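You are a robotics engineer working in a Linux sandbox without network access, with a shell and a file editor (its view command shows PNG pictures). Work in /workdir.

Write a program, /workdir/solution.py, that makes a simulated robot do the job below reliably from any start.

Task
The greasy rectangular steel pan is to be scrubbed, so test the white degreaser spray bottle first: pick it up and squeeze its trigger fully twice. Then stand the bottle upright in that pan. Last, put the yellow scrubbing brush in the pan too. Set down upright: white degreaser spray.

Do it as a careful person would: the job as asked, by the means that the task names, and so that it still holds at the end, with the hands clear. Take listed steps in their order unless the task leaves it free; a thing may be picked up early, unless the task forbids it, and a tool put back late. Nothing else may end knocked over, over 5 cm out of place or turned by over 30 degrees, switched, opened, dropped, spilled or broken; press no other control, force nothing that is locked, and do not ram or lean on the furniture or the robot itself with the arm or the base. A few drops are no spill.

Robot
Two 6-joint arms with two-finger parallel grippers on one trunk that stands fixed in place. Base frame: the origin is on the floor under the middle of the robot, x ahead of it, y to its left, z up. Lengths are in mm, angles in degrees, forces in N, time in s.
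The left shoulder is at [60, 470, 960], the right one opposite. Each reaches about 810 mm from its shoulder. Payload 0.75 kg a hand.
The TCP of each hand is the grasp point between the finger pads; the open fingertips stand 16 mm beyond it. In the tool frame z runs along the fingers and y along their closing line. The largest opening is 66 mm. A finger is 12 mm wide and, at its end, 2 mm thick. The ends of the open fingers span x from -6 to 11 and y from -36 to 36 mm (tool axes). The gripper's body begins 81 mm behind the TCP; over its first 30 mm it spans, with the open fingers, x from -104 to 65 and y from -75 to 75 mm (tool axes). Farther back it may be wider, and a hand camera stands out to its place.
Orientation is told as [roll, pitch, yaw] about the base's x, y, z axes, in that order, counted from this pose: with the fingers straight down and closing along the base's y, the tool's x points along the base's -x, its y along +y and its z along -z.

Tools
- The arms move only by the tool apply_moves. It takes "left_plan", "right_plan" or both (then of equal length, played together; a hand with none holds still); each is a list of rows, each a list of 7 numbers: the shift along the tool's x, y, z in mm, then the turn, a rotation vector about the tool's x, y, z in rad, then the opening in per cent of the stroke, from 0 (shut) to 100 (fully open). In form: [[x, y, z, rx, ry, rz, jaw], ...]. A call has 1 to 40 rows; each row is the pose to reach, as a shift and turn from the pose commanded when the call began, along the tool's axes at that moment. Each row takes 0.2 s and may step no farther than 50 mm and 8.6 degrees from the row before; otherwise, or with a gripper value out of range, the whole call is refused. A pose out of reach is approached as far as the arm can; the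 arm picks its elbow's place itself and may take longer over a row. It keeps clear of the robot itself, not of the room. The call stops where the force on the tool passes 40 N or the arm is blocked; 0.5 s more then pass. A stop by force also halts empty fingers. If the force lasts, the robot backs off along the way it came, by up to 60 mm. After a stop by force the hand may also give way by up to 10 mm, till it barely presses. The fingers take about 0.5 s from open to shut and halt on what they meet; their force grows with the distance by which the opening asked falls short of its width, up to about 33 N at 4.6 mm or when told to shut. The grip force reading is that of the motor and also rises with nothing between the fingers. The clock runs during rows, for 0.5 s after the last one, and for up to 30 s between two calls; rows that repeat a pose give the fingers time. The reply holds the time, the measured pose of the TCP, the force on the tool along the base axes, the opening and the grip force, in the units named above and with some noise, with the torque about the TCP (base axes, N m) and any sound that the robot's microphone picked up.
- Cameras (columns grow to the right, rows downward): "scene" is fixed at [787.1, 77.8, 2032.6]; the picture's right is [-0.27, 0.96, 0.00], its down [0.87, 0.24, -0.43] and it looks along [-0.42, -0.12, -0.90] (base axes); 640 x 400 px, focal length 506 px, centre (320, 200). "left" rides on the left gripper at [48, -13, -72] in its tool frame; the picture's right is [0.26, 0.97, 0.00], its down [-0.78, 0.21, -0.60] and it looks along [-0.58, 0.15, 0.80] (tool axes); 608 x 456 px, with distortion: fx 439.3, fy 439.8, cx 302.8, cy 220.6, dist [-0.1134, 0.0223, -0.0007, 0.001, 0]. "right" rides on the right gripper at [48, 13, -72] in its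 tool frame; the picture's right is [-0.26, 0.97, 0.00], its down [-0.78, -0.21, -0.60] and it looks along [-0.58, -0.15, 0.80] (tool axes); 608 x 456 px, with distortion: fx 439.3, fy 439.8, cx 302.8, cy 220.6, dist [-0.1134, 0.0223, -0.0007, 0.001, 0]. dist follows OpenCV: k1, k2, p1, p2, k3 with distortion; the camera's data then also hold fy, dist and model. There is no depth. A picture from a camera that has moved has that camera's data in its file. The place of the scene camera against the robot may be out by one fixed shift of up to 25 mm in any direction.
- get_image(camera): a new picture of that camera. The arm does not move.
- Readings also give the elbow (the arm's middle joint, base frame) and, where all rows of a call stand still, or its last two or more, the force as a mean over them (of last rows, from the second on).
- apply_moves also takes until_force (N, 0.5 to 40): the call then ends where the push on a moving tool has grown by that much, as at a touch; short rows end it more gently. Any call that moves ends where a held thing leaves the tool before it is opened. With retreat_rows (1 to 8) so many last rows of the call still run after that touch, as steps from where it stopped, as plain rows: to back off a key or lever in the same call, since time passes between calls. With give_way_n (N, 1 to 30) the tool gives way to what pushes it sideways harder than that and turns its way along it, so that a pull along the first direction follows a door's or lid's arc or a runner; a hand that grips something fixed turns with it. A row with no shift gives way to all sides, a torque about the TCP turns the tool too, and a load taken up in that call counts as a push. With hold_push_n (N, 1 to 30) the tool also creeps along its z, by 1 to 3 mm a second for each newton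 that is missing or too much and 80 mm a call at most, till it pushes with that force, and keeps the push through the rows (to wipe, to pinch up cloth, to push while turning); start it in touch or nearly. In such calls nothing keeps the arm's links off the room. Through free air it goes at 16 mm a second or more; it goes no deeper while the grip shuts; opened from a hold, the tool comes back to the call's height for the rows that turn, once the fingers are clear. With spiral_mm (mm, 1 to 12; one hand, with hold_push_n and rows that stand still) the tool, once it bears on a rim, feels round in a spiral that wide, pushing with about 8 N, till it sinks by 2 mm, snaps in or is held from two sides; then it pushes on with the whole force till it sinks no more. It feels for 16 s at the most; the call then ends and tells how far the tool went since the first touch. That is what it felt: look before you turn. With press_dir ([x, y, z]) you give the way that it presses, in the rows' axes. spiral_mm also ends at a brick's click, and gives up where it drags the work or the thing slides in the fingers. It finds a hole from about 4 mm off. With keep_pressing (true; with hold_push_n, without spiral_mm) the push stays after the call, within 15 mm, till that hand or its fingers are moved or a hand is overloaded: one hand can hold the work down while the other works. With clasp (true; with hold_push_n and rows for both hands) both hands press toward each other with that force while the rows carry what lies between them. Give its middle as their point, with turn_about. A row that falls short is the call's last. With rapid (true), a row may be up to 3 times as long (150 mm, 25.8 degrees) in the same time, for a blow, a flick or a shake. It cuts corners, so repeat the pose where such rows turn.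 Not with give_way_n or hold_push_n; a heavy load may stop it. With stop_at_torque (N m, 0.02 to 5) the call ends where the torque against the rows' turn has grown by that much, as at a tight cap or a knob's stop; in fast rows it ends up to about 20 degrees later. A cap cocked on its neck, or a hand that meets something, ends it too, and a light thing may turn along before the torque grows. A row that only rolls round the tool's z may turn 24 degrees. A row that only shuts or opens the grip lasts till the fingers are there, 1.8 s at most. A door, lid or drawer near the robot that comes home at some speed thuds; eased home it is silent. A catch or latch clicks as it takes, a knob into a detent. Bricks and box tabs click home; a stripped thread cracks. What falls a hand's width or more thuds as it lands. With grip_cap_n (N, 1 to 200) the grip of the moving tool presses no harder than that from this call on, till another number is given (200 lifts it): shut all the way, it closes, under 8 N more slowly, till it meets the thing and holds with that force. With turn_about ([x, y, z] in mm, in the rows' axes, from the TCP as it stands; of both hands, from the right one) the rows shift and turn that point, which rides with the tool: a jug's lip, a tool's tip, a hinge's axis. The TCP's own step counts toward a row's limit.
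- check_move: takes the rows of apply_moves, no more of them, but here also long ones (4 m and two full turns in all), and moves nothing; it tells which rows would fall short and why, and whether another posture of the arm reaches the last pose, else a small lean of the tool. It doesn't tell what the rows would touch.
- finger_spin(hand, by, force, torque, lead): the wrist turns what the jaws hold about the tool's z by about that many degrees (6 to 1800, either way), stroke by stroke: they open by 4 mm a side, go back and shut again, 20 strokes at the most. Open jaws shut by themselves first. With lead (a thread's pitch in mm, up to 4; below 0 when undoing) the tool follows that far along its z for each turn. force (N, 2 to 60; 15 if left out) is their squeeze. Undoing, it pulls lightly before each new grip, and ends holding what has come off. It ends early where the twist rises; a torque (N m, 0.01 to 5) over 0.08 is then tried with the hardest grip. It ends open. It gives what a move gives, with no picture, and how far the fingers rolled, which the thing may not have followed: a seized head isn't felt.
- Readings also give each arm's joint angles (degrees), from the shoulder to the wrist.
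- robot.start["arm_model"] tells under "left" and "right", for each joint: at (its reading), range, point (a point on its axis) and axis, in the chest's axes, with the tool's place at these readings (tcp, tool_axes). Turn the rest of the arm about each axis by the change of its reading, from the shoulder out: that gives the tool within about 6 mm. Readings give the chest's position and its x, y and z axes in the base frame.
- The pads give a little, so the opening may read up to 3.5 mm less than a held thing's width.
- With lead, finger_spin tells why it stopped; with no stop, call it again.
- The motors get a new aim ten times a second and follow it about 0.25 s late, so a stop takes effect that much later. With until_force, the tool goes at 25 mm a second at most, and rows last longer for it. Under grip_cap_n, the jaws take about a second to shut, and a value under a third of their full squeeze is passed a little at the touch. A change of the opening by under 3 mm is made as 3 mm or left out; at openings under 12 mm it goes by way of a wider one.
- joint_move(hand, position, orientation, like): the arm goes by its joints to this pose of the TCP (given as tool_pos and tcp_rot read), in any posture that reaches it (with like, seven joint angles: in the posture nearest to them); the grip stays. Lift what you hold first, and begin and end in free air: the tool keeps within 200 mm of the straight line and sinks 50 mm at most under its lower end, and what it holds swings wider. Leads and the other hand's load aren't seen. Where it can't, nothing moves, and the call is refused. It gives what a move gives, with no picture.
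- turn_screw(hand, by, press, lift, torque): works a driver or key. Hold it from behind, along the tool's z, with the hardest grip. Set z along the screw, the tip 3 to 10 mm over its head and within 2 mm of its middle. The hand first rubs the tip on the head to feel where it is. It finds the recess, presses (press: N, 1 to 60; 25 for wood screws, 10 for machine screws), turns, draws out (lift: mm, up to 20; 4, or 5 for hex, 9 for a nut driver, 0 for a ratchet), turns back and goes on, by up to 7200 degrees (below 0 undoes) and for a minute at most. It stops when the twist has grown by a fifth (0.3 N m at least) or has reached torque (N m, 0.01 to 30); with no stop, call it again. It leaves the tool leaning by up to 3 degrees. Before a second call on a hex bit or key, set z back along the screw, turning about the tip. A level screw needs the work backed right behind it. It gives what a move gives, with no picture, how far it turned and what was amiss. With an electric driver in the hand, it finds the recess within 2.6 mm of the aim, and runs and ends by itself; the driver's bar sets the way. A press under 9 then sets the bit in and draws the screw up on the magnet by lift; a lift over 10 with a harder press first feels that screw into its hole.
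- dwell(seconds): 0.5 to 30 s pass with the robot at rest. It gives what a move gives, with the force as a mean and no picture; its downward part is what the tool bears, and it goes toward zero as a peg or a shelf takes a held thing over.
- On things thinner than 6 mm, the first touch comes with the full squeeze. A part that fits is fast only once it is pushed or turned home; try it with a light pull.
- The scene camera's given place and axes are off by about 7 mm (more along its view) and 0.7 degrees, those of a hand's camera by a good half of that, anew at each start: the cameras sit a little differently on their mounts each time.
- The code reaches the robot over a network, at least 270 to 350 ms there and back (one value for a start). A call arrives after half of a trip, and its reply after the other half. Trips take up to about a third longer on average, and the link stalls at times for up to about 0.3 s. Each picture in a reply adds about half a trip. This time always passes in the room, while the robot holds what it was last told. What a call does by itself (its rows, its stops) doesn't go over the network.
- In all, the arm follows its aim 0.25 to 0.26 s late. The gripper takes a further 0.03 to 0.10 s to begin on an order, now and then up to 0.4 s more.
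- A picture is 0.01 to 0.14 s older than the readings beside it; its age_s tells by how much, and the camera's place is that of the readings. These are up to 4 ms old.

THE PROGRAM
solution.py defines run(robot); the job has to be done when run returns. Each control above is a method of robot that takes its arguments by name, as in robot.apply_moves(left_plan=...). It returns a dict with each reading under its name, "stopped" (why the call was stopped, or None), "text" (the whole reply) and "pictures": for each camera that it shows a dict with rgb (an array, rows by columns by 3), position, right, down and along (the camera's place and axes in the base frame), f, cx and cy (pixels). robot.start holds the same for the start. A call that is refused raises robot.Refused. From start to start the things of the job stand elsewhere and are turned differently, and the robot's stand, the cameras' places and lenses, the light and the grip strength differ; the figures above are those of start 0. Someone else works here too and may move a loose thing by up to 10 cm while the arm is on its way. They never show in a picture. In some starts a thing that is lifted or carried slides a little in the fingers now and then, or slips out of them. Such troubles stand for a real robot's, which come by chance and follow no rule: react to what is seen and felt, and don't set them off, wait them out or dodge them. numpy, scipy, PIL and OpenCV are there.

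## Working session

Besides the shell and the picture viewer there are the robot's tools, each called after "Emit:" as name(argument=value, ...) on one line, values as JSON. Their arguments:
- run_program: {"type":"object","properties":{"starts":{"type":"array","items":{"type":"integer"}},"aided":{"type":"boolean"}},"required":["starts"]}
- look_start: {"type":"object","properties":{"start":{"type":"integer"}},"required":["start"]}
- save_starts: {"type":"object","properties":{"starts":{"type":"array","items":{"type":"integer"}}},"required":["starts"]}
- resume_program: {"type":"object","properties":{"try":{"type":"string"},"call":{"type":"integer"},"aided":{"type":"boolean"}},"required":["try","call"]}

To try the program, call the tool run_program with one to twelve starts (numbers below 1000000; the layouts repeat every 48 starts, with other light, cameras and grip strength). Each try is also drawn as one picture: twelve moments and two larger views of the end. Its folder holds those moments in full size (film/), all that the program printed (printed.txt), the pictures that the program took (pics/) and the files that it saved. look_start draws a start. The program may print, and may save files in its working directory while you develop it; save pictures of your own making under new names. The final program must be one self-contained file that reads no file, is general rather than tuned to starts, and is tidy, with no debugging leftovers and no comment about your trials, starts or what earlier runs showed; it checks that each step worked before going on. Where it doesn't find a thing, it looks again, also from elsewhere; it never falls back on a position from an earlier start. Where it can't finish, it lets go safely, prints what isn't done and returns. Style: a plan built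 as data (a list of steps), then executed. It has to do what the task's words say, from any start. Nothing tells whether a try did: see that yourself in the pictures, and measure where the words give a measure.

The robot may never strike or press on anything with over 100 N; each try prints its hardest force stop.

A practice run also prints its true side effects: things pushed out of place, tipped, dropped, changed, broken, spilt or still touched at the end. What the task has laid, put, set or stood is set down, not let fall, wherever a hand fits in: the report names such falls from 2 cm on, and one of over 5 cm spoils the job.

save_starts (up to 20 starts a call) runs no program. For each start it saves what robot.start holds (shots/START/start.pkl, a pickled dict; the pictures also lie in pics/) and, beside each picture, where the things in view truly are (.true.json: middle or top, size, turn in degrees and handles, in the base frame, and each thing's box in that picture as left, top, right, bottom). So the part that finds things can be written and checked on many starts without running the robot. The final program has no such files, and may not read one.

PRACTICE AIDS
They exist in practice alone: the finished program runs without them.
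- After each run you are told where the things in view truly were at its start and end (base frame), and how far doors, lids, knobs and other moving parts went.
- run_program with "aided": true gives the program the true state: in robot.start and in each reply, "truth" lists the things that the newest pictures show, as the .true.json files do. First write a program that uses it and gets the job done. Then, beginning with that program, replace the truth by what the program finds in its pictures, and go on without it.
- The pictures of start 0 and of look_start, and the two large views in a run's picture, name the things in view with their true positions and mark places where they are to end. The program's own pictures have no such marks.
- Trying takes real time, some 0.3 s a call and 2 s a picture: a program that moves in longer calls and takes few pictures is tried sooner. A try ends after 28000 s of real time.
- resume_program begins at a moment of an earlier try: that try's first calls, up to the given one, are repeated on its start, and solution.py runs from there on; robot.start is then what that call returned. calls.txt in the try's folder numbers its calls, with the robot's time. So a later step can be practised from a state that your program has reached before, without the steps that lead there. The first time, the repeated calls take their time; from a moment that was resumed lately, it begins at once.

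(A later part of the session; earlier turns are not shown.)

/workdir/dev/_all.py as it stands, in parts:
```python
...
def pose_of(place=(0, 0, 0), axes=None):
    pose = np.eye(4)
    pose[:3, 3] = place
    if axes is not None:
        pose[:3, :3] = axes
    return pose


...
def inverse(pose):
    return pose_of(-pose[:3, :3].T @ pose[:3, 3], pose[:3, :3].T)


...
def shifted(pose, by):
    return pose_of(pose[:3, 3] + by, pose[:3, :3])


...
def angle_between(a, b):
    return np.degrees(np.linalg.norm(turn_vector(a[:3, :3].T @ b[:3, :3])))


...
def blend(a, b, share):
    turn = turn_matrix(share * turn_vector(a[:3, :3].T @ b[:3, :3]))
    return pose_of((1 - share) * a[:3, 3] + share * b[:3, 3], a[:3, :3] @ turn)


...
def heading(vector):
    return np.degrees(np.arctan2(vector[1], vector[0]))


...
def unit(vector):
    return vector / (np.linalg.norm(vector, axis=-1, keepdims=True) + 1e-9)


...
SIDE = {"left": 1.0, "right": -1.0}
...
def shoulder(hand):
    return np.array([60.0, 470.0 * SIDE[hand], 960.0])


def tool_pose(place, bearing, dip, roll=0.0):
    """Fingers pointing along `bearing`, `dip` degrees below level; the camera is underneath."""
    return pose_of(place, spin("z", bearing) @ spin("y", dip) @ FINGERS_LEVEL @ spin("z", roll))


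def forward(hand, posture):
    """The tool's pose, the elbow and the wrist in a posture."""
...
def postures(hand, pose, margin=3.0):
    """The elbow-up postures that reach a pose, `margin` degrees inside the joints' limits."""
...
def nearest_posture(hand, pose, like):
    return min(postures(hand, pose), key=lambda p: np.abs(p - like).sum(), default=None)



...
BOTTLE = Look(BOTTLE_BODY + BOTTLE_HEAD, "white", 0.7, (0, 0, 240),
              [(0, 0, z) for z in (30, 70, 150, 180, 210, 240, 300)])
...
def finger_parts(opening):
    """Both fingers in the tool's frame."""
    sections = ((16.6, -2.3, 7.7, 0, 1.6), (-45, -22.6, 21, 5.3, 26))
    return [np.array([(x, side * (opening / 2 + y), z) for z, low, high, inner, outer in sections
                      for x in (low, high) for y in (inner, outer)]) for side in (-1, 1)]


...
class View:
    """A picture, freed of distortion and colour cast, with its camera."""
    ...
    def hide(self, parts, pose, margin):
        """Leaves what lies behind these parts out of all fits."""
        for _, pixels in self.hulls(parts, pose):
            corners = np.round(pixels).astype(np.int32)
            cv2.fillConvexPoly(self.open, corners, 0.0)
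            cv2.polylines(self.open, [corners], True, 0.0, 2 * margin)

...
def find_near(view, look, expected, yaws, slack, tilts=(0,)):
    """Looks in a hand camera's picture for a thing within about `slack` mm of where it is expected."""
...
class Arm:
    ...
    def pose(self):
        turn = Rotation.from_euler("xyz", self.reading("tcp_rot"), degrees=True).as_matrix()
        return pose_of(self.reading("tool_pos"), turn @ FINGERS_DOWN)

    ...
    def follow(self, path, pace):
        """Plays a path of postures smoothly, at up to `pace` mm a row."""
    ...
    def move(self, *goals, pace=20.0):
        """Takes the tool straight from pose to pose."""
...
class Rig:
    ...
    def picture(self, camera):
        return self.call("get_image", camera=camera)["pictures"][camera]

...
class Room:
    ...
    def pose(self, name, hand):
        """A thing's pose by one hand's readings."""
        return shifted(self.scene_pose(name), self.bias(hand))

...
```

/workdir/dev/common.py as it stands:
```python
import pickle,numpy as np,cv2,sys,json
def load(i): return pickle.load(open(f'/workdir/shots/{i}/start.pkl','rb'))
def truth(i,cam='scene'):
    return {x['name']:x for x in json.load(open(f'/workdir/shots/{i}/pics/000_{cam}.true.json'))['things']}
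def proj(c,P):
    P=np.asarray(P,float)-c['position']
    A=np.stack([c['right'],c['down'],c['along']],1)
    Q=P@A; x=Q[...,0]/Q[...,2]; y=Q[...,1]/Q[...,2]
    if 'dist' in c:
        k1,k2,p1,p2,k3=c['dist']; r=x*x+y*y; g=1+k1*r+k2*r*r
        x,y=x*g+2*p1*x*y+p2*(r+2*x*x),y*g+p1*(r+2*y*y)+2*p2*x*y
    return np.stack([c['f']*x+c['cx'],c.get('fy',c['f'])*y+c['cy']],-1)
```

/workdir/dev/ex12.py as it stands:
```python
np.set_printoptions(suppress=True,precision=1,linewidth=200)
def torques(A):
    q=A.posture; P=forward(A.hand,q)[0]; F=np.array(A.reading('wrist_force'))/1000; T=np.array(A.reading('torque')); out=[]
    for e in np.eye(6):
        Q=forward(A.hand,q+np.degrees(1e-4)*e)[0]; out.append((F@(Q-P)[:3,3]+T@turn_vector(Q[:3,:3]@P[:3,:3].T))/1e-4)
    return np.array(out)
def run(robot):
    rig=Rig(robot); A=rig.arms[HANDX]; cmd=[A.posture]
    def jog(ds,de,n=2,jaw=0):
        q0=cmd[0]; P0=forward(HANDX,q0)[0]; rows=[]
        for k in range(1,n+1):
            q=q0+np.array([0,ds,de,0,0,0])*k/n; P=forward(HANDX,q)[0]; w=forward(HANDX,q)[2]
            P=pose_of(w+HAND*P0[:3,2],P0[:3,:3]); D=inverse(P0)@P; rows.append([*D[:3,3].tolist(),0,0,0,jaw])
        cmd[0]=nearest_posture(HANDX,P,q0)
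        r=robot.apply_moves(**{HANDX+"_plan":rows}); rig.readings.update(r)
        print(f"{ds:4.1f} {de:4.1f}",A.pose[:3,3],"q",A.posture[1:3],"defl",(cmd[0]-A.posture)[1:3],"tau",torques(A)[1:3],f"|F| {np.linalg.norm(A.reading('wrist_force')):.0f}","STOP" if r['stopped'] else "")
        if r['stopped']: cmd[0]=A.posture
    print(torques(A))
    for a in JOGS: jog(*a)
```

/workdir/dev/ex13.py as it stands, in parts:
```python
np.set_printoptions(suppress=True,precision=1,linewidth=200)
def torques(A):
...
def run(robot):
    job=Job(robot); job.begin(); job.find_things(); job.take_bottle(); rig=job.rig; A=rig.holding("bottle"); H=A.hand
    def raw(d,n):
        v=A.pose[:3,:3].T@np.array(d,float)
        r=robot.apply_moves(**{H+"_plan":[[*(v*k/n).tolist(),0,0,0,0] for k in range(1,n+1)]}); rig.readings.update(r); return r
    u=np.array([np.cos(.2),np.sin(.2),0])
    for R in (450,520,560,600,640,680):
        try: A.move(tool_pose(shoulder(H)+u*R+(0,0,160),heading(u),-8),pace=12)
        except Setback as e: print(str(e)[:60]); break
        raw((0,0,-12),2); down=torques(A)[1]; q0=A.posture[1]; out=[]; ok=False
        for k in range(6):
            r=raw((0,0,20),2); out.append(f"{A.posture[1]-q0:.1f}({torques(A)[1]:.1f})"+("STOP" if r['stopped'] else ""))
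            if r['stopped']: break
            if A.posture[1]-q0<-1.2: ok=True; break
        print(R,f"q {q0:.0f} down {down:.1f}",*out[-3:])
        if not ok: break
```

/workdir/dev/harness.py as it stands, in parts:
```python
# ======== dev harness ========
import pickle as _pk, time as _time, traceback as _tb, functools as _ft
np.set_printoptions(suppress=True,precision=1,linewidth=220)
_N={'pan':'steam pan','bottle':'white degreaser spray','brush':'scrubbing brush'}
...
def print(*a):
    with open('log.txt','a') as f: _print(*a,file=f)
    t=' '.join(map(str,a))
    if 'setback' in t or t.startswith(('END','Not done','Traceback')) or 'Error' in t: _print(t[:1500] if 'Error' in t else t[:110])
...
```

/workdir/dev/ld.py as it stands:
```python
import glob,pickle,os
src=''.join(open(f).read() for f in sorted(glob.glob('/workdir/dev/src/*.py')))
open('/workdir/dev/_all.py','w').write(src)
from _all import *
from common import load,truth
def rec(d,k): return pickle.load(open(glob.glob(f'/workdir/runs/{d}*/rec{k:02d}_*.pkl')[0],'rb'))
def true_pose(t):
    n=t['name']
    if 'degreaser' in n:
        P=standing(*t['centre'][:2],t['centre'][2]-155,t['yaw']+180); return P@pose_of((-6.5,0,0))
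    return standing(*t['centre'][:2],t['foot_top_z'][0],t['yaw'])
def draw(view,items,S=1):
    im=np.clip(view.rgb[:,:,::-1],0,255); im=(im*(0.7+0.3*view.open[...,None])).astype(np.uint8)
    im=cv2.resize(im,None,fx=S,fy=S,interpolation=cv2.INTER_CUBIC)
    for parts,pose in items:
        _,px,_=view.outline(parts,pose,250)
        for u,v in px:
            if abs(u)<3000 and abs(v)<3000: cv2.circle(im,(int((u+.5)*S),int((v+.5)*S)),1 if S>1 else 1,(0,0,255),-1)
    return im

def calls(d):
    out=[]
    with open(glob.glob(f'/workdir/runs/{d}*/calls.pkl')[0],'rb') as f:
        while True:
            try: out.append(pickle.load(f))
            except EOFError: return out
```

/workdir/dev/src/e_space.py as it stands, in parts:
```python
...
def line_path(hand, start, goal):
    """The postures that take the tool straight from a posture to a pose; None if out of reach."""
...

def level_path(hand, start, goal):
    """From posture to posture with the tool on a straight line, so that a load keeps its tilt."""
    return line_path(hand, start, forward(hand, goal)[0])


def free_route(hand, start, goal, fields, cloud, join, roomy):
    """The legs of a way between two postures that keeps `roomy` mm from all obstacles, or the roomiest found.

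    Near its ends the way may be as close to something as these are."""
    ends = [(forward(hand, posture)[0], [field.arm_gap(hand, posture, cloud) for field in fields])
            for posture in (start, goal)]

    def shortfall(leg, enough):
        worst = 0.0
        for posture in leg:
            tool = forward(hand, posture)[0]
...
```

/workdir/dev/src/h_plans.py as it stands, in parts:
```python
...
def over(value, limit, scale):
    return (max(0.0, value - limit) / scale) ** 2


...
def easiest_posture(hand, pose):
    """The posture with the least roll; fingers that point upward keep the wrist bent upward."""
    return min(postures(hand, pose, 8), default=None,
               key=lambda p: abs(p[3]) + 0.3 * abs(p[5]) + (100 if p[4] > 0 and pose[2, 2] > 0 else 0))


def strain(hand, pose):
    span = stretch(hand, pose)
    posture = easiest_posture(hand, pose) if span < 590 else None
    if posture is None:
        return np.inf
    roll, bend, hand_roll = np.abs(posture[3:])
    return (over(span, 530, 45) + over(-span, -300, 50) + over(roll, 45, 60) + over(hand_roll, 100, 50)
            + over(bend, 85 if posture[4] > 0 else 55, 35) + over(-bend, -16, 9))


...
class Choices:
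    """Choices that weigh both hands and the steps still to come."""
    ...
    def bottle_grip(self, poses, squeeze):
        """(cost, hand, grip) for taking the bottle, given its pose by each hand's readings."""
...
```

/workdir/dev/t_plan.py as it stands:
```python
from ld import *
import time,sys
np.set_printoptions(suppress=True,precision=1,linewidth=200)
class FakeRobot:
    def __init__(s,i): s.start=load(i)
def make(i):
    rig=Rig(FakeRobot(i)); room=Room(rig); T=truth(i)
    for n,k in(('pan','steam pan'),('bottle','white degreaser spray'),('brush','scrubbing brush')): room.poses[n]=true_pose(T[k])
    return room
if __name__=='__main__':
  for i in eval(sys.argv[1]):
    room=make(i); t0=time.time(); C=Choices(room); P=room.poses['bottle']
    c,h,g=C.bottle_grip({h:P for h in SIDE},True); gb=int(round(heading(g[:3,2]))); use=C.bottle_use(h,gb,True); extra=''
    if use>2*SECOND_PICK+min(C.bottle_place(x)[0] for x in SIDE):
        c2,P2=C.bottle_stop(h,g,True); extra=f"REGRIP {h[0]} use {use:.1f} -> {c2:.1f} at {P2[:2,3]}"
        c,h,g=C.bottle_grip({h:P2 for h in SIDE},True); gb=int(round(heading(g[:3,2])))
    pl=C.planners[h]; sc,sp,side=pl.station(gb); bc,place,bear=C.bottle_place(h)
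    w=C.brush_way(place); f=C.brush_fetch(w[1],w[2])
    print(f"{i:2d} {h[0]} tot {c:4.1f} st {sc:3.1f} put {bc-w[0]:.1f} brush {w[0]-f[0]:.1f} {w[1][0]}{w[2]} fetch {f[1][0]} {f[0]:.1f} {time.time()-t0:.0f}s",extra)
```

```bash
cd /workdir/dev; python - <<'EOF'
s=open('src/e_space.py').read()
i=s.index('def level_path'); j=s.index('def free_route')
s=s[:i]+'''def level_path(hand, start, goal):
    """Like joint_path, but the wrist keeps a load's tilt; None where it can't."""
    first, last = forward(hand, start)[0], forward(hand, goal)[0]
    count = int(max(np.abs(goal - start)[:3].max(), angle_between(first, last)) / 1.5) + 1
    path = [start]
    for share in np.arange(1, count + 1) / count:
        wrist, axes = forward(hand, start + share * (goal - start))[2], blend(first, last, share)[:3, :3]
        posture = nearest_posture(hand, pose_of(wrist + HAND * axes[:, 2], axes), path[-1])
        if posture is None or np.abs(posture - path[-1]).max() > 60:
            return None
        path.append(posture)
    return path


'''+s[j:]
open('src/e_space.py','w').write(s)
s=open('ex13.py').read()
s=s.replace("try: A.move(tool_pose(shoulder(H)+u*R+(0,0,160),heading(u),-8),pace=12)","try: A.follow(level_path(H,A.posture,easiest_posture(H,tool_pose(shoulder(H)+u*R+(0,0,200),heading(u),-8))),12)")
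s=s.replace("    u=np.array","    pickle.dump((rig.picture(H),A.mount,A.grip,rig.readings['truth'],A.pose,A.opening),open('held.pkl','wb'))\n    u=np.array").replace("np.set_print","import pickle\nnp.set_print").replace("(450,520,560,600,640,680)","(480,540,580,620,660)")
open('ex13.py','w').write(s)
EOF
python - <<'EOF'
from t_plan import *
room=make(3); P=room.poses['bottle']; c,h,g=Choices(room).bottle_grip({h:P for h in SIDE},True)
q=easiest_posture(h,shifted(P@g,55*UP)); print(q,postures(h,P@g,8)); u=np.array([np.cos(.2),np.sin(.2),0])
G=tool_pose(shoulder(h)+u*480+(0,0,200),heading(u),-8); print(easiest_posture(h,G)); p=level_path(h,q,easiest_posture(h,G)); print(p and len(p), line_path(h,q,G) is None)
EOF
```

```text
[ 59.    8.9 110.9 -95.   97.4 119.2] [array([ 59. ,  14.9, 114.8, -93.6,  98.2, 129.2])]
[ 11.5  -8.8 125.2  -0.  -34.4   0. ]
None True
```

```bash
cd /workdir/dev; python - <<'EOF'
s=open('src/h_plans.py').read()
i=s.index('    """The posture with the least roll'); j=s.index('def strain')
s=s[:i]+'''    """The posture with the least roll; fingers that point upward never have the wrist rolled over."""
    usable = [p for p in postures(hand, pose, 8) if pose[2, 2] < 0 or p[4] < 0 or abs(p[3]) < 45]
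    return min(usable, key=lambda p: abs(p[3]) + 0.3 * abs(p[5]), default=None)


'''+s[j:]
open('src/h_plans.py','w').write(s)
EOF
python - <<'EOF'
from t_plan import *
room=make(3); P=room.poses['bottle']; c,h,g=Choices(room).bottle_grip({h:P for h in SIDE},True)
q=easiest_posture(h,shifted(P@g,55*UP)); print(c,q); u=np.array([np.cos(.2),np.sin(.2),0])
for R in (480,540,580,620,660):
    G=tool_pose(shoulder(h)+u*R+(0,0,200),heading(u),-8); p=level_path(h,q,easiest_posture(h,G)); q=p[-1]; print(len(p),q)
EOF
cat src/*.py ex13.py > ../solution.py
```

```text
7.778676994649889 [  5.7  -7.9 131.9 -64.9 -70.   49.3]
37 [ 11.5  -8.8 125.2   0.  -34.4   0. ]
10 [ 11.5   1.8 112.9  -0.  -32.8   0. ]
8 [ 11.5   8.8 103.8   0.  -30.6  -0. ]
8 [ 11.5  15.8  93.8   0.  -27.5  -0. ]
9 [ 11.5  23.1  82.4   0.  -23.5  -0. ]
```

Emit:
run_program(starts=[99,195,243,291,339], aided=true)

```text
start 99: the program ran to its end; ended at 88 s after 50 calls; force stops 0; side effects: degreaser is still touched; picture: runs/026_start99/film.png
truly, at the start (base frame, mm): white degreaser spray middle [414.0, -267.0, 1010.0], turned -175.0 degrees; degreaser trigger middle [448.0, -264.0, 1120.0], turned to -0.0 degrees (shut 0.0, open 22.0); gastro pan top [382.0, 81.0, 859.0], turned 98.0 degrees; scrubbing brush middle [301.0, -257.0, 897.0], turned 91.0 degrees; steam pan middle [382.0, 81.0, 905.0], turned 98.0 degrees; carrot end middle [596.0, -125.0, 863.0], turned -10.0 degrees
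truly, at the end (base frame, mm): white degreaser spray middle [705.0, -355.0, 1157.0], turned 132.0 degrees; degreaser trigger middle [731.0, -387.0, 1264.0], turned to -0.0 degrees (shut 0.0, open 22.0); gastro pan top [382.0, 81.0, 859.0], turned 98.0 degrees; scrubbing brush middle [301.0, -257.0, 897.0], turned 91.0 degrees; steam pan middle [382.0, 81.0, 905.0], turned 98.0 degrees; steel scourer middle [651.0, -450.0, 872.0], turned -90.0 degrees; measuring jug middle [761.0, -630.0, 927.0], turned -90.0 degrees; carrot end middle [661.0, -180.0, 863.0], turned -50.0 degrees; stock pot lid middle [721.0, 40.0, 1069.0], turned 0.0 degrees
truly, parts that move: degreaser trigger turns from 0 (shut) to 22 (open) degrees: -0 at the start, -0 to -0 on the way, -0 at the end; utensil drawer slides from 0 (shut) to 400 (open) mm: 0 at the start, 0 to 0 on the way, 0 at the end
480 q -9 down 3.2 -0.5(9.4) -2.1(9.1)
540 q 3 down -0.7 0.0(7.8) -0.5(10.2) -1.8(9.9)
580 q 7 down 0.1 0.0(10.0) -0.8(10.5) -1.8(10.7)
620 q 14 down 0.1 -0.0(11.4) -0.7(11.2) -1.3(11.1)
660 q 21 down 0.6 -0.1(11.2) -0.2(11.6) -0.3(10.5)

start 195: the program ran to its end; ended at 94 s after 52 calls; force stops 0; side effects: degreaser is still touched; picture: runs/026_start195/film.png
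truly, at the start (base frame, mm): white degreaser spray middle [414.0, -267.0, 1010.0], turned -175.0 degrees; degreaser trigger middle [448.0, -264.0, 1120.0], turned to -0.0 degrees (shut 0.0, open 22.0); gastro pan top [382.0, 81.0, 859.0], turned 98.0 degrees; scrubbing brush middle [301.0, -257.0, 897.0], turned 91.0 degrees; steam pan middle [382.0, 81.0, 905.0], turned 98.0 degrees; sponge middle [700.0, 505.0, 871.0]; carrot end middle [596.0, -125.0, 863.0], turned -10.0 degrees
truly, at the end (base frame, mm): white degreaser spray middle [709.0, -353.0, 1196.0], turned 141.0 degrees; degreaser trigger middle [740.0, -380.0, 1303.0], turned to -0.0 degrees (shut 0.0, open 22.0); gastro pan top [382.0, 81.0, 859.0], turned 98.0 degrees; scrubbing brush middle [301.0, -257.0, 897.0], turned 91.0 degrees; steam pan middle [382.0, 81.0, 905.0], turned 98.0 degrees; dish soap pump middle [881.0, -250.0, 1074.0], slid to -0.0 (shut 0.0, open 20.0); sanitiser bottle middle [900.0, -410.0, 947.0], turned -90.0 degrees; dish soap bottle middle [900.0, -250.0, 947.0], turned -90.0 degrees; steel scourer middle [651.0, -450.0, 872.0], turned -90.0 degrees; measuring jug middle [761.0, -630.0, 927.0], turned -90.0 degrees; carrot end middle [661.0, -180.0, 863.0], turned -50.0 degrees; stock pot lid middle [721.0, 40.0, 1069.0], turned 0.0 degrees
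truly, parts that move: degreaser trigger turns from 0 (shut) to 22 (open) degrees: -0 at the start, -0 to -0 on the way, -0 at the end; utensil drawer slides from 0 (shut) to 400 (open) mm: 0 at the start, 0 to 0 on the way, 0 at the end; sanitiser pump slides from 0 (shut) to 20 (open) mm: -0 at the start, -0 to -0 on the way, -0 at the end; dish soap pump slides from 0 (shut) to 20 (open) mm: -0 at the start, -0 to -0 on the way, -0 at the end
480 q -8 down -0.0 -0.0(7.5) -1.0(9.5) -2.4(9.7)
540 q 0 down 1.0 0.0(6.9) -0.2(10.7) -1.4(10.2)
580 q 7 down 0.5 -0.0(10.2) -0.8(11.1) -1.8(10.7)
620 q 14 down 0.6 -0.8(11.7) -1.1(11.9) -1.3(11.4)
660 q 21 down -0.0 -0.1(11.6) -0.2(10.4) -0.3(10.5)

start 243: the program ran to its end; ended at 94 s after 52 calls; force stops 0; side effects: degreaser is still touched; picture: runs/026_start243/film.png
truly, at the start (base frame, mm): white degreaser spray middle [414.0, -267.0, 1010.0], turned -175.0 degrees; degreaser trigger middle [448.0, -264.0, 1120.0], turned to -0.0 degrees (shut 0.0, open 22.0); gastro pan top [382.0, 81.0, 859.0], turned 98.0 degrees; scrubbing brush middle [301.0, -257.0, 897.0], turned 91.0 degrees; steam pan middle [382.0, 81.0, 905.0], turned 98.0 degrees; carrot end middle [596.0, -125.0, 863.0], turned -10.0 degrees
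truly, at the end (base frame, mm): white degreaser spray middle [709.0, -357.0, 1195.0], turned 141.0 degrees; degreaser trigger middle [740.0, -383.0, 1303.0], turned to -0.0 degrees (shut 0.0, open 22.0); gastro pan top [382.0, 81.0, 859.0], turned 98.0 degrees; scrubbing brush middle [301.0, -257.0, 897.0], turned 91.0 degrees; steam pan middle [382.0, 81.0, 905.0], turned 98.0 degrees; dish soap bottle middle [900.0, -250.0, 947.0], turned -90.0 degrees; steel scourer middle [651.0, -450.0, 872.0], turned -90.0 degrees; measuring jug middle [761.0, -630.0, 927.0], turned -90.0 degrees; carrot end middle [661.0, -180.0, 863.0], turned -50.0 degrees; stock pot lid middle [721.0, 40.0, 1069.0], turned 0.0 degrees
truly, parts that move: degreaser trigger turns from 0 (shut) to 22 (open) degrees: -0 at the start, -0 to -0 on the way, -0 at the end; utensil drawer slides from 0 (shut) to 400 (open) mm: 0 at the start, 0 to 0 on the way, 0 at the end
480 q -8 down -0.4 0.0(7.6) -1.2(9.2) -2.5(9.4)
540 q 0 down -0.0 0.0(6.2) -0.2(10.8) -1.4(9.8)
580 q 7 down 0.4 -0.0(9.7) -0.8(10.6) -1.6(10.3)
620 q 14 down -0.1 -0.7(11.1) -1.1(11.2) -1.3(10.9)
660 q 21 down -0.1 -0.1(10.6) -0.2(10.8) -0.2(10.0)

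start 291: the program crashed; ended at 16 s after 7 calls; force stops 0; side effects: none; picture: runs/026_start291/film.png
truly, at the start (base frame, mm): white degreaser spray middle [414.0, -267.0, 1010.0], turned -175.0 degrees; degreaser trigger middle [448.0, -264.0, 1120.0], turned to -0.0 degrees (shut 0.0, open 22.0); gastro pan top [382.0, 81.0, 859.0], turned 98.0 degrees; scrubbing brush middle [301.0, -257.0, 897.0], turned 91.0 degrees; steam pan middle [382.0, 81.0, 905.0], turned 98.0 degrees; carrot end middle [596.0, -125.0, 863.0], turned -10.0 degrees
truly, at the end (base frame, mm): white degreaser spray middle [414.0, -267.0, 1010.0], turned -175.0 degrees; degreaser trigger middle [448.0, -264.0, 1120.0], turned to -0.0 degrees (shut 0.0, open 22.0); gastro pan top [382.0, 81.0, 859.0], turned 98.0 degrees; scrubbing brush middle [301.0, -257.0, 897.0], turned 91.0 degrees; steam pan middle [382.0, 81.0, 905.0], turned 98.0 degrees; baked-on ramekin middle [491.0, -650.0, 878.0], turned -90.0 degrees; steel scourer middle [651.0, -450.0, 872.0], turned -90.0 degrees; scouring pad middle [611.0, -590.0, 860.0], turned -90.0 degrees; utensil drawer middle [469.0, -355.0, 704.0], slid to 0.0 (shut 0.0, open 400.0)
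truly, parts that move: degreaser trigger turns from 0 (shut) to 22 (open) degrees: -0 at the start, -0 to -0 on the way, -0 at the end; utensil drawer slides from 0 (shut) to 400 (open) mm: 0 at the start, 0 to 0 on the way, 0 at the end
Traceback (most recent call last):
  File "solution.py", line 1703, in run
    job=Job(robot); job.begin(); job.find_things(); job.take_bottle(); rig=job.rig; A=rig.holding("bottle"); H=A.hand
                                                    ~~~~~~~~~~~~~~~^^
  File "solution.py", line 1563, in take_bottle
    self.skills.pick(self.rig.arms[hand], "bottle", grip)
    ~~~~~~~~~~~~~~~~^^^^^^^^^^^^^^^^^^^^^^^^^^^^^^^^^^^^^
  File "solution.py", line 1421, in pick
    pose = self.sight_again(arm, name, room.pose(name, arm.hand), 45)
  File "solution.py", line 1398, in sight_again
    raise Setback(f"the {arm.hand} hand's camera doesn't see the {name}")
<run_path>.Setback: the right hand's camera doesn't see the bottle

start 339: the program ran to its end; ended at 90 s after 50 calls; force stops 0; side effects: degreaser is still touched; picture: runs/026_start339/film.png
truly, at the start (base frame, mm): white degreaser spray middle [414.0, -267.0, 1010.0], turned -175.0 degrees; degreaser trigger middle [448.0, -264.0, 1120.0], turned to -0.0 degrees (shut 0.0, open 22.0); gastro pan top [382.0, 81.0, 859.0], turned 98.0 degrees; scrubbing brush middle [301.0, -257.0, 897.0], turned 91.0 degrees; steam pan middle [382.0, 81.0, 905.0], turned 98.0 degrees
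truly, at the end (base frame, mm): white degreaser spray middle [710.0, -355.0, 1195.0], turned 131.0 degrees; degreaser trigger middle [737.0, -386.0, 1302.0], turned to -0.0 degrees (shut 0.0, open 22.0); gastro pan top [382.0, 81.0, 859.0], turned 98.0 degrees; scrubbing brush middle [301.0, -257.0, 897.0], turned 91.0 degrees; steam pan middle [382.0, 81.0, 905.0], turned 98.0 degrees; sanitiser pump middle [881.0, -410.0, 1074.0], slid to -0.0 (shut 0.0, open 20.0); dish soap pump middle [881.0, -250.0, 1074.0], slid to -0.0 (shut 0.0, open 20.0); sanitiser bottle middle [900.0, -410.0, 947.0], turned -90.0 degrees; dish soap bottle middle [900.0, -250.0, 947.0], turned -90.0 degrees; steel scourer middle [651.0, -450.0, 872.0], turned -90.0 degrees; measuring jug middle [761.0, -630.0, 927.0], turned -90.0 degrees; carrot end middle [661.0, -180.0, 863.0], turned -50.0 degrees; stock pot lid middle [721.0, 40.0, 1069.0], turned 0.0 degrees
truly, parts that move: degreaser trigger turns from 0 (shut) to 22 (open) degrees: -0 at the start, -0 to -0 on the way, -0 at the end; utensil drawer slides from 0 (shut) to 400 (open) mm: 0 at the start, 0 to 0 on the way, 0 at the end; sanitiser pump slides from 0 (shut) to 20 (open) mm: -0 at the start, -0 to -0 on the way, -0 at the end; dish soap pump slides from 0 (shut) to 20 (open) mm: -0 at the start, -0 to -0 on the way, -0 at the end
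480 q -9 down 2.7 -0.6(9.3) -2.1(9.4)
540 q 3 down -0.6 -0.0(7.3) -0.4(10.5) -2.0(10.6)
580 q 7 down 0.6 0.0(9.5) -0.3(10.8) -1.4(10.3)
620 q 14 down -0.2 -0.9(11.0) -1.2(11.1) -1.5(11.2)
660 q 21 down 0.8 -0.1(11.0) -0.2(11.9) -0.2(11.1)
```

```bash
cd /workdir/dev; python - <<'EOF'
s=open('ex12.py').read()
s=s.replace('''    print(torques(A))
    for a in JOGS: jog(*a)''','''    A.jaw=0; A.held="bottle"; A.sense=np.array([0,-1,-1,0,0,0.]); A.lead=A.lag(A.posture); u=np.array([np.cos(.2),np.sin(.2),0])
    for R,Z in ((580,150),(620,150),(650,150),(680,150),(710,150)):
        A.follow(level_path(HANDX,A.posture,easiest_posture(HANDX,tool_pose(shoulder(HANDX)+u*R+(0,0,Z),heading(u),-8))),12); cmd[0]=A.posture; q0=A.posture[1]; print(R)
        for k in range(5):
            jog(-2 if k==0 else -1.3,-1)
            if A.posture[1]<q0-1: break
        else: break
        A.sense=np.array([0,-1,-1,0,0,0.]); A.lead=A.lag(A.posture)''').replace('        print(f"{ds','        if ds>-2: print(f"{ds')
open('ex14.py','w').write(s)
EOF
cat src/*.py ex14.py > ../solution.py; echo 'HANDX="right"' >> ../solution.py; sed -n 15,21p ../runs/026_start195/calls.txt
```

```text
15 31.4 s get_image
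16 33.4 s apply_moves
17 34.7 s apply_moves
18 36.4 s apply_moves
19 39.5 s apply_moves
20 39.9 s get_image
21 46.0 s apply_moves
```

Emit:
resume_program(try="026_start195", call=20, aided=true)

```text
start 195: the program ran to its end; ended at 67 s after 14 calls; force stops 1, the hardest at 40 N; side effects: degreaser is still touched; degreaser does not stay where it was left; picture: runs/027_start195/film.png
truly, at the start (base frame, mm): white degreaser spray middle [414.0, -267.0, 1010.0], turned -175.0 degrees; degreaser trigger middle [448.0, -264.0, 1120.0], turned to -0.0 degrees (shut 0.0, open 22.0); gastro pan top [382.0, 81.0, 859.0], turned 98.0 degrees; scrubbing brush middle [301.0, -257.0, 897.0], turned 91.0 degrees; steam pan middle [382.0, 81.0, 905.0], turned 98.0 degrees; sponge middle [700.0, 505.0, 871.0]; carrot end middle [596.0, -125.0, 863.0], turned -10.0 degrees
truly, at the end (base frame, mm): white degreaser spray middle [705.0, -360.0, 1043.0], turned 139.0 degrees; degreaser trigger middle [746.0, -385.0, 1147.0], turned to -0.0 degrees (shut 0.0, open 22.0); gastro pan top [382.0, 81.0, 859.0], turned 98.0 degrees; scrubbing brush middle [301.0, -257.0, 897.0], turned 91.0 degrees; steam pan middle [382.0, 81.0, 905.0], turned 98.0 degrees; sanitiser pump middle [881.0, -410.0, 1074.0], slid to -0.0 (shut 0.0, open 20.0); dish soap pump middle [881.0, -250.0, 1074.0], slid to -0.0 (shut 0.0, open 20.0); steel scourer middle [651.0, -450.0, 872.0], turned -90.0 degrees; sanitiser bottle middle [900.0, -410.0, 947.0], turned -90.0 degrees; dish soap bottle middle [900.0, -250.0, 947.0], turned -90.0 degrees; carrot end middle [661.0, -180.0, 863.0], turned -50.0 degrees; measuring jug middle [761.0, -630.0, 927.0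], turned -90.0 degrees; carrot end middle [636.0, -140.0, 863.0], turned -90.0 degrees; scouring pad middle [611.0, -590.0, 860.0], turned -90.0 degrees; carrot end middle [596.0, -125.0, 863.0], turned -10.0 degrees; stock pot lid middle [721.0, 40.0, 1069.0], turned 0.0 degrees
truly, parts that move: degreaser trigger turns from 0 (shut) to 22 (open) degrees: -0 at the start, -0 to -0 on the way, -0 at the end; utensil drawer slides from 0 (shut) to 400 (open) mm: 0 at the start, 0 to 0 on the way, 0 at the end; sanitiser pump slides from 0 (shut) to 20 (open) mm: -0 at the start, -0 to -0 on the way, -0 at the end; dish soap pump slides from 0 (shut) to 20 (open) mm: -0 at the start, -0 to -0 on the way, -0 at the end
580
-1.3 -1.0 [ 633.  -356.6 1110.9] q [ 12.2 106.7] defl [-2.7  0. ] tau [11.5  8.2] |F| 20 
-1.3 -1.0 [ 632.  -356.8 1123.5] q [ 11.  105.9] defl [-2.8 -0.2] tau [10.8  7.9] |F| 19 
620
-1.3 -1.0 [ 671.5 -345.1 1113.3] q [19.  96.6] defl [-3.  -0.4] tau [11.3  7.7] |F| 18 
-1.3 -1.0 [ 668.1 -345.7 1128.7] q [17.3 96.1] defl [-2.5 -1. ] tau [11.4  7.7] |F| 18 
650
-1.3 -1.0 [ 702.4 -340.6 1109.3] q [24.6 88.1] defl [-3.2 -0.6] tau [12.8  8.4] |F| 20 
-1.3 -1.0 [ 704.4 -340.3 1109.6] q [24.5 87.2] defl [-4.5 -0.7] tau [17.4  9.4] |F| 28 
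-1.3 -1.0 [ 706.  -339.5 1110.7] q [24.4 86.3] defl [-5.7 -0.8] tau [21.3 10.4] |F| 36 
-1.3 -1.0 [ 707.  -339.8 1107.9] q [24.4 85.9] defl [-7.  -1.4] tau [0.9 0.4] |F| 2 STOP
```

```bash
cd /workdir/dev; cat > t6.py <<'EOF'
from t_plan import *
def moment(h,q,m=(.85,.93,.98)):
    P,e,w=forward(h,q); u=unit((w-shoulder(h))*(1,1,0)); return sum(k*((p-shoulder(h))@u) for k,p in zip(m,(e,w,P[:3,3])))/1000
if __name__=='__main__':
  for d in ['018_start40']+[f'019_start{i}' for i in range(8)]:
    prev=None; out=[]
    for f in sorted(glob.glob(f'/workdir/runs/{d}/rec*.pkl')):
        r=pickle.load(open(f,'rb')); hs=[h for h in SIDE if r['held'][h][0]=='bottle']
        if hs:
            h=hs[0]
            if not out: q=np.delete(prev['read'][h+'_joint angles'],2); out.append(f"{h[0]} pick {q[1]:.0f}/{moment(h,q):.2f}")
            q=np.delete(r['read'][h+'_joint angles'],2); s=f"{q[1]:.0f}/{moment(h,q):.2f}"
            if s!=out[-1]: out.append(s)
        prev=r
    print(d,*out[:9])
  for R,Z in((620,150),(650,150),(620,170),(660,170),(650,185),(580,110),(600,110),(620,110)):
    q=easiest_posture('right',tool_pose(shoulder('right')+(R,0,Z),0,-8)); print(R,Z,q[1].round(),round(moment('right',q),3))
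  for i in range(48):
    room=make(i); P=room.poses['bottle'][:3,3]; Q=room.poses['pan'][:3,3]
    print(i,*[int(np.hypot(*(p-shoulder(h))[:2])) for h in('right','left') for p in(P,Q)],end=' | ')
EOF
python t6.py; rm -f h.png; python - <<'EOF'
from ld import *
ims=[]
for s in (99,195,243,339):
    rep,mount,grip,tr,pose,op=pickle.load(open(f'/workdir/runs/026_start{s}/held.pkl','rb'))
    v=View(rep,pose@mount); v.hide(finger_parts(op),pose,8); E=pose@inverse(grip)
    f=find_near(v,BOTTLE,E,(0,),12); print(s,op,grip[:3,3].round(1),round(f.score,2),round(f.seen,2),(inverse(f.pose)@pose)[:3,3].round(1),[t['foot_top_z'] for t in tr if 'spray' in t['name']],pose[2,3])
    ims.append(cv2.resize(draw(v,[(BOTTLE.parts,f.pose)]),None,fx=.6,fy=.6))
cv2.imwrite('h.png',np.vstack([np.hstack(ims[:2]),np.hstack(ims[2:])]))
EOF
```

```text
018_start40 r pick 16/1.00 11/0.98 14/1.08 15/1.08 31/1.32 37/1.34
019_start0 r pick 17/1.01 12/0.99 21/1.15 21/1.16 38/1.41 43/1.42
019_start1 r pick 22/1.05 17/1.03 -2/0.75 -2/0.76 -2/0.75 -2/0.76 20/1.19 19/1.18 20/1.19
019_start2 l pick 29/1.20 29/1.21 13/0.99 13/0.98 12/0.98 -14/0.68 -0/0.74
019_start3 r pick 4/0.69 -2/0.66 19/1.10 19/1.11 39/1.41 40/1.42 43/1.43
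019_start4 r pick 32/1.11 28/1.09 22/1.19 22/1.18 21/1.18 21/1.17 20/1.18 20/1.19 36/1.38
019_start5 l pick 37/1.34 37/1.36 2/0.84 1/0.84 1/0.83 -6/0.82 8/0.88
019_start6 r pick 14/0.94 7/0.92 38/1.41 39/1.41 40/1.41 40/1.43 41/1.43 41/1.44
019_start7 r pick 25/1.14 20/1.12 12/0.95 12/0.96 19/1.18 18/1.18 27/1.21
620 150 20.0 1.133
650 150 25.0 1.21
620 170 18.0 1.127
660 170 25.0 1.23
650 185 22.0 1.201
580 110 17.0 1.048
600 110 20.0 1.098
620 110 23.0 1.148
0 543 654 960 544 | 1 552 699 866 532 | 2 560 868 627 372 | 3 402 638 815 504 | 4 527 675 905 462 | 5 686 884 694 452 | 6 518 602 956 645 | 7 606 722 791 423 | 8 536 740 873 521 | 9 527 704 778 459 | 10 633 776 845 513 | 11 611 750 803 528 | 12 562 687 823 522 | 13 502 689 905 531 | 14 502 638 904 512 | 15 652 743 846 561 | 16 575 652 937 550 | 17 566 671 1006 511 | 18 561 711 839 502 | 19 598 716 787 528 | 20 595 689 1021 553 | 21 581 712 906 601 | 22 482 562 833 575 | 23 489 717 892 474 | 24 518 713 851 456 | 25 489 666 740 475 | 26 531 653 821 575 | 27 526 676 930 513 | 28 666 744 928 518 | 29 564 682 931 604 | 30 611 676 852 523 | 31 529 674 780 493 | 32 689 764 876 586 | 33 612 762 901 464 | 34 627 760 709 411 | 35 644 684 853 626 | 36 685 716 911 588 | 37 458 702 790 459 | 38 624 775 745 532 | 39 481 626 810 596 | 40 549 623 852 508 | 41 681 902 611 389 | 42 415 575 901 572 | 43 601 663 948 522 | 44 661 743 855 520 | 45 655 737 865 524 | 46 497 654 746 494 | 47 548 660 887 489 | 99 31.6 [  2.6   4.  215.7] 0.31 0.26 [  4.9   9.2 203. ] [[868.0, 1181.0]] 1114.9
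195 32.1 [  2.5   3.2 215.7] 0.38 0.23 [ -1.9   1.9 208.8] [[905.0, 1216.0]] 1117.5
243 32.0 [  3.9   3.8 215.8] 0.46 0.31 [  4.7   3.3 219.7] [[904.0, 1216.0]] 1117.1
339 32.1 [  1.6   3.5 215.6] 0.52 0.34 [ -3.   -0.8 206.1] [[904.0, 1215.0]] 1114.2
```

View /workdir/dev/h.png

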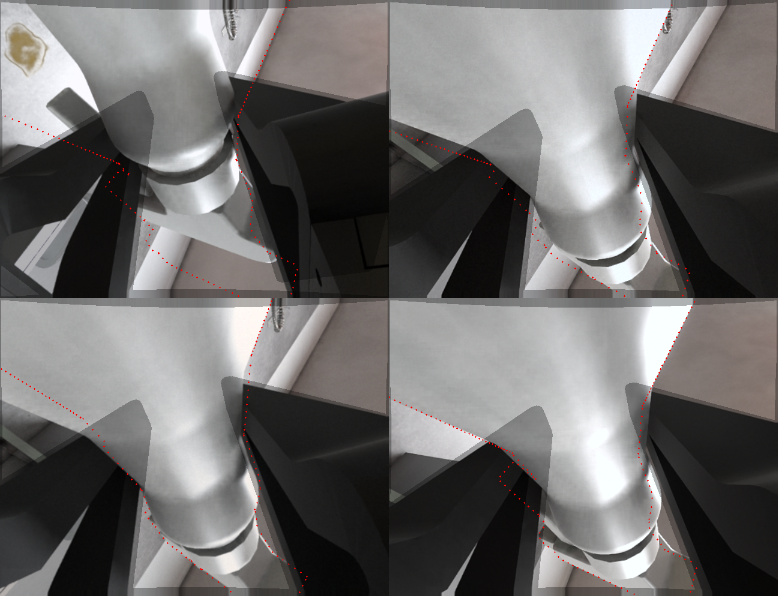

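```bash
cd /workdir/dev; ls; wc -l src/*.py; cat src/a_geom.py src/b_kin.py
```

```text
_all.py
brushfit.py
common.py
ex1.py
ex10.py
ex11.py
ex12.py
ex13.py
ex14.py
ex2.py
ex3.py
ex4.py
ex5.py
ex6.py
ex7.py
ex8.py
ex9.py
exlib.py
fingerfit.py
h.png
h1.png
harness.py
kin.py
ld.py
lib0.py
m0.png
m1.png
m2.png
m3.png
mk.sh
montage.py
rect.py
scene_err.npy
shapefit.py
sheet.py
src
t1.py
t2.py
t3.py
t4.py
t5.py
t6.py
t_hand.py
t_plan.py
t_scene.py
t_top.py
  109 src/a_geom.py
   66 src/b_kin.py
   94 src/c_shapes.py
  284 src/d_vision.py
  158 src/e_space.py
  171 src/f_robot.py
  121 src/g_room.py
  329 src/h_plans.py
  189 src/i_skills.py
  173 src/j_job.py
 1694 total
import itertools
import warnings
from dataclasses import dataclass
from functools import cache, cached_property

import cv2
import numpy as np
from scipy.spatial.transform import Rotation


class Setback(Exception):
    """A step did not work; the plan is taken up again at the first thing that is still undone."""


# ---------------------------------------------------------------- geometry
# A pose is a 4 x 4 matrix in the base frame; lengths in mm, angles in degrees.

UP = np.array([0.0, 0.0, 1.0])


def spin(axis, degrees):
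    c, s = np.cos(np.radians(degrees)), np.sin(np.radians(degrees))
    i, j = {"x": (1, 2), "y": (2, 0), "z": (0, 1)}[axis]
    matrix = np.eye(3)
    matrix[i, i], matrix[i, j], matrix[j, i], matrix[j, j] = c, -s, s, c
    return matrix


def pose_of(place=(0, 0, 0), axes=None):
    pose = np.eye(4)
    pose[:3, 3] = place
    if axes is not None:
        pose[:3, :3] = axes
    return pose


def standing(x, y, z, yaw):
    return pose_of((x, y, z), spin("z", yaw))


def inverse(pose):
    return pose_of(-pose[:3, :3].T @ pose[:3, 3], pose[:3, :3].T)


def apply(pose, points):
    return np.asarray(points, float) @ pose[:3, :3].T + pose[:3, 3]


def shifted(pose, by):
    return pose_of(pose[:3, 3] + by, pose[:3, :3])


def turned(pose, axes, about):
    """The pose turned by a base-frame rotation about a base-frame point."""
    return pose_of(about + axes @ (pose[:3, 3] - about), axes @ pose[:3, :3])


def backed(pose, distance):
    """A tool pose drawn back along its fingers."""
    return shifted(pose, -distance * pose[:3, 2])


def turn_vector(axes):
    return Rotation.from_matrix(axes).as_rotvec()


def turn_matrix(vector):
    return Rotation.from_rotvec(vector).as_matrix()


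def angle_between(a, b):
    return np.degrees(np.linalg.norm(turn_vector(a[:3, :3].T @ b[:3, :3])))


def distance(a, b):
    return np.linalg.norm(a[:3, 3] - b[:3, 3])


def blend(a, b, share):
    turn = turn_matrix(share * turn_vector(a[:3, :3].T @ b[:3, :3]))
    return pose_of((1 - share) * a[:3, 3] + share * b[:3, 3], a[:3, :3] @ turn)


def wrap(degrees):
    return (degrees + 180) % 360 - 180


def heading(vector):
    return np.degrees(np.arctan2(vector[1], vector[0]))


def yaw_of(pose):
    return heading(pose[:3, 0])


def tilt_of(pose):
    return np.degrees(np.arccos(np.clip(pose[2, 2], -1, 1)))


def unit(vector):
    return vector / (np.linalg.norm(vector, axis=-1, keepdims=True) + 1e-9)


def righting(axis):
    """The smallest rotation that makes a direction vertical."""
    pivot = np.cross(axis, UP)
    return turn_matrix(unit(pivot) * np.arctan2(np.linalg.norm(pivot), axis[2]))


# ---------------------------------------------------------------- arm kinematics
# A posture is the six moving joints: waist, shoulder, elbow, forearm roll, wrist bend, hand roll.

SIDE = {"left": 1.0, "right": -1.0}
OTHER = {"left": "right", "right": "left"}
UPPER_ARM, UPPER_ARM_BEND, FOREARM, HAND = 305.9, 11.3, 300.0, 200.0
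JOINT_LOW = np.array([-175, -104, 2, -175, -105, -175])
JOINT_HIGH = np.array([175, 70, 178, 175, 126, 175])
PARKED = np.array([-40.0, -42, 100, 0, 95, 0])
FINGERS_DOWN = np.diag([-1.0, 1.0, -1.0])
FINGERS_LEVEL = spin("y", -90) @ FINGERS_DOWN


def shoulder(hand):
    return np.array([60.0, 470.0 * SIDE[hand], 960.0])


def tool_pose(place, bearing, dip, roll=0.0):
    """Fingers pointing along `bearing`, `dip` degrees below level; the camera is underneath."""
    return pose_of(place, spin("z", bearing) @ spin("y", dip) @ FINGERS_LEVEL @ spin("z", roll))


def forward(hand, posture):
    """The tool's pose, the elbow and the wrist in a posture."""
    sense = -SIDE[hand]
    waist = spin("z", sense * posture[0])
    elbow = shoulder(hand) + UPPER_ARM * (waist @ spin("y", posture[1] + UPPER_ARM_BEND))[:, 2]
    forearm = waist @ spin("y", posture[1] + posture[2] - 90)
    wrist = elbow + FOREARM * forearm[:, 0]
    axes = forearm @ spin("x", sense * posture[3]) @ spin("y", posture[4]) @ spin("x", sense * posture[5])
    axes = axes @ FINGERS_LEVEL
    return pose_of(wrist + HAND * axes[:, 2], axes), elbow, wrist


def stretch(hand, pose):
    """How far the wrist is from the shoulder when the tool has this pose."""
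    return np.linalg.norm(pose[:3, 3] - HAND * pose[:3, 2] - shoulder(hand))


def postures(hand, pose, margin=3.0):
    """The elbow-up postures that reach a pose, `margin` degrees inside the joints' limits."""
    wrist = pose[:3, 3] - HAND * pose[:3, 2] - shoulder(hand)
    span = np.linalg.norm(wrist)
    if not 100 < span < UPPER_ARM + FOREARM - 2:
        return []
    bearing, rise = heading(wrist), np.degrees(np.arcsin(wrist[2] / span))
    at_shoulder = np.degrees(np.arccos((UPPER_ARM ** 2 + span ** 2 - FOREARM ** 2) / (2 * UPPER_ARM * span)))
    at_wrist = np.degrees(np.arccos((FOREARM ** 2 + span ** 2 - UPPER_ARM ** 2) / (2 * FOREARM * span)))
    lean, dip = 90 - rise - at_shoulder - UPPER_ARM_BEND, at_wrist - rise
    rest = (spin("z", bearing) @ spin("y", dip)).T @ pose[:3, :3] @ FINGERS_LEVEL.T
    sense, found = -SIDE[hand], []
    for s in (1, -1):
        posture = np.array([sense * bearing, lean, dip + 90 - lean,
                            sense * heading((-s * rest[2, 0], s * rest[1, 0])),
                            s * np.degrees(np.arccos(np.clip(rest[0, 0], -1, 1))),
                            sense * heading((s * rest[0, 2], s * rest[0, 1]))])
        if (posture >= JOINT_LOW + margin).all() and (posture <= JOINT_HIGH - margin).all():
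            found.append(posture)
    return found


def nearest_posture(hand, pose, like):
    return min(postures(hand, pose), key=lambda p: np.abs(p - like).sum(), default=None)
```

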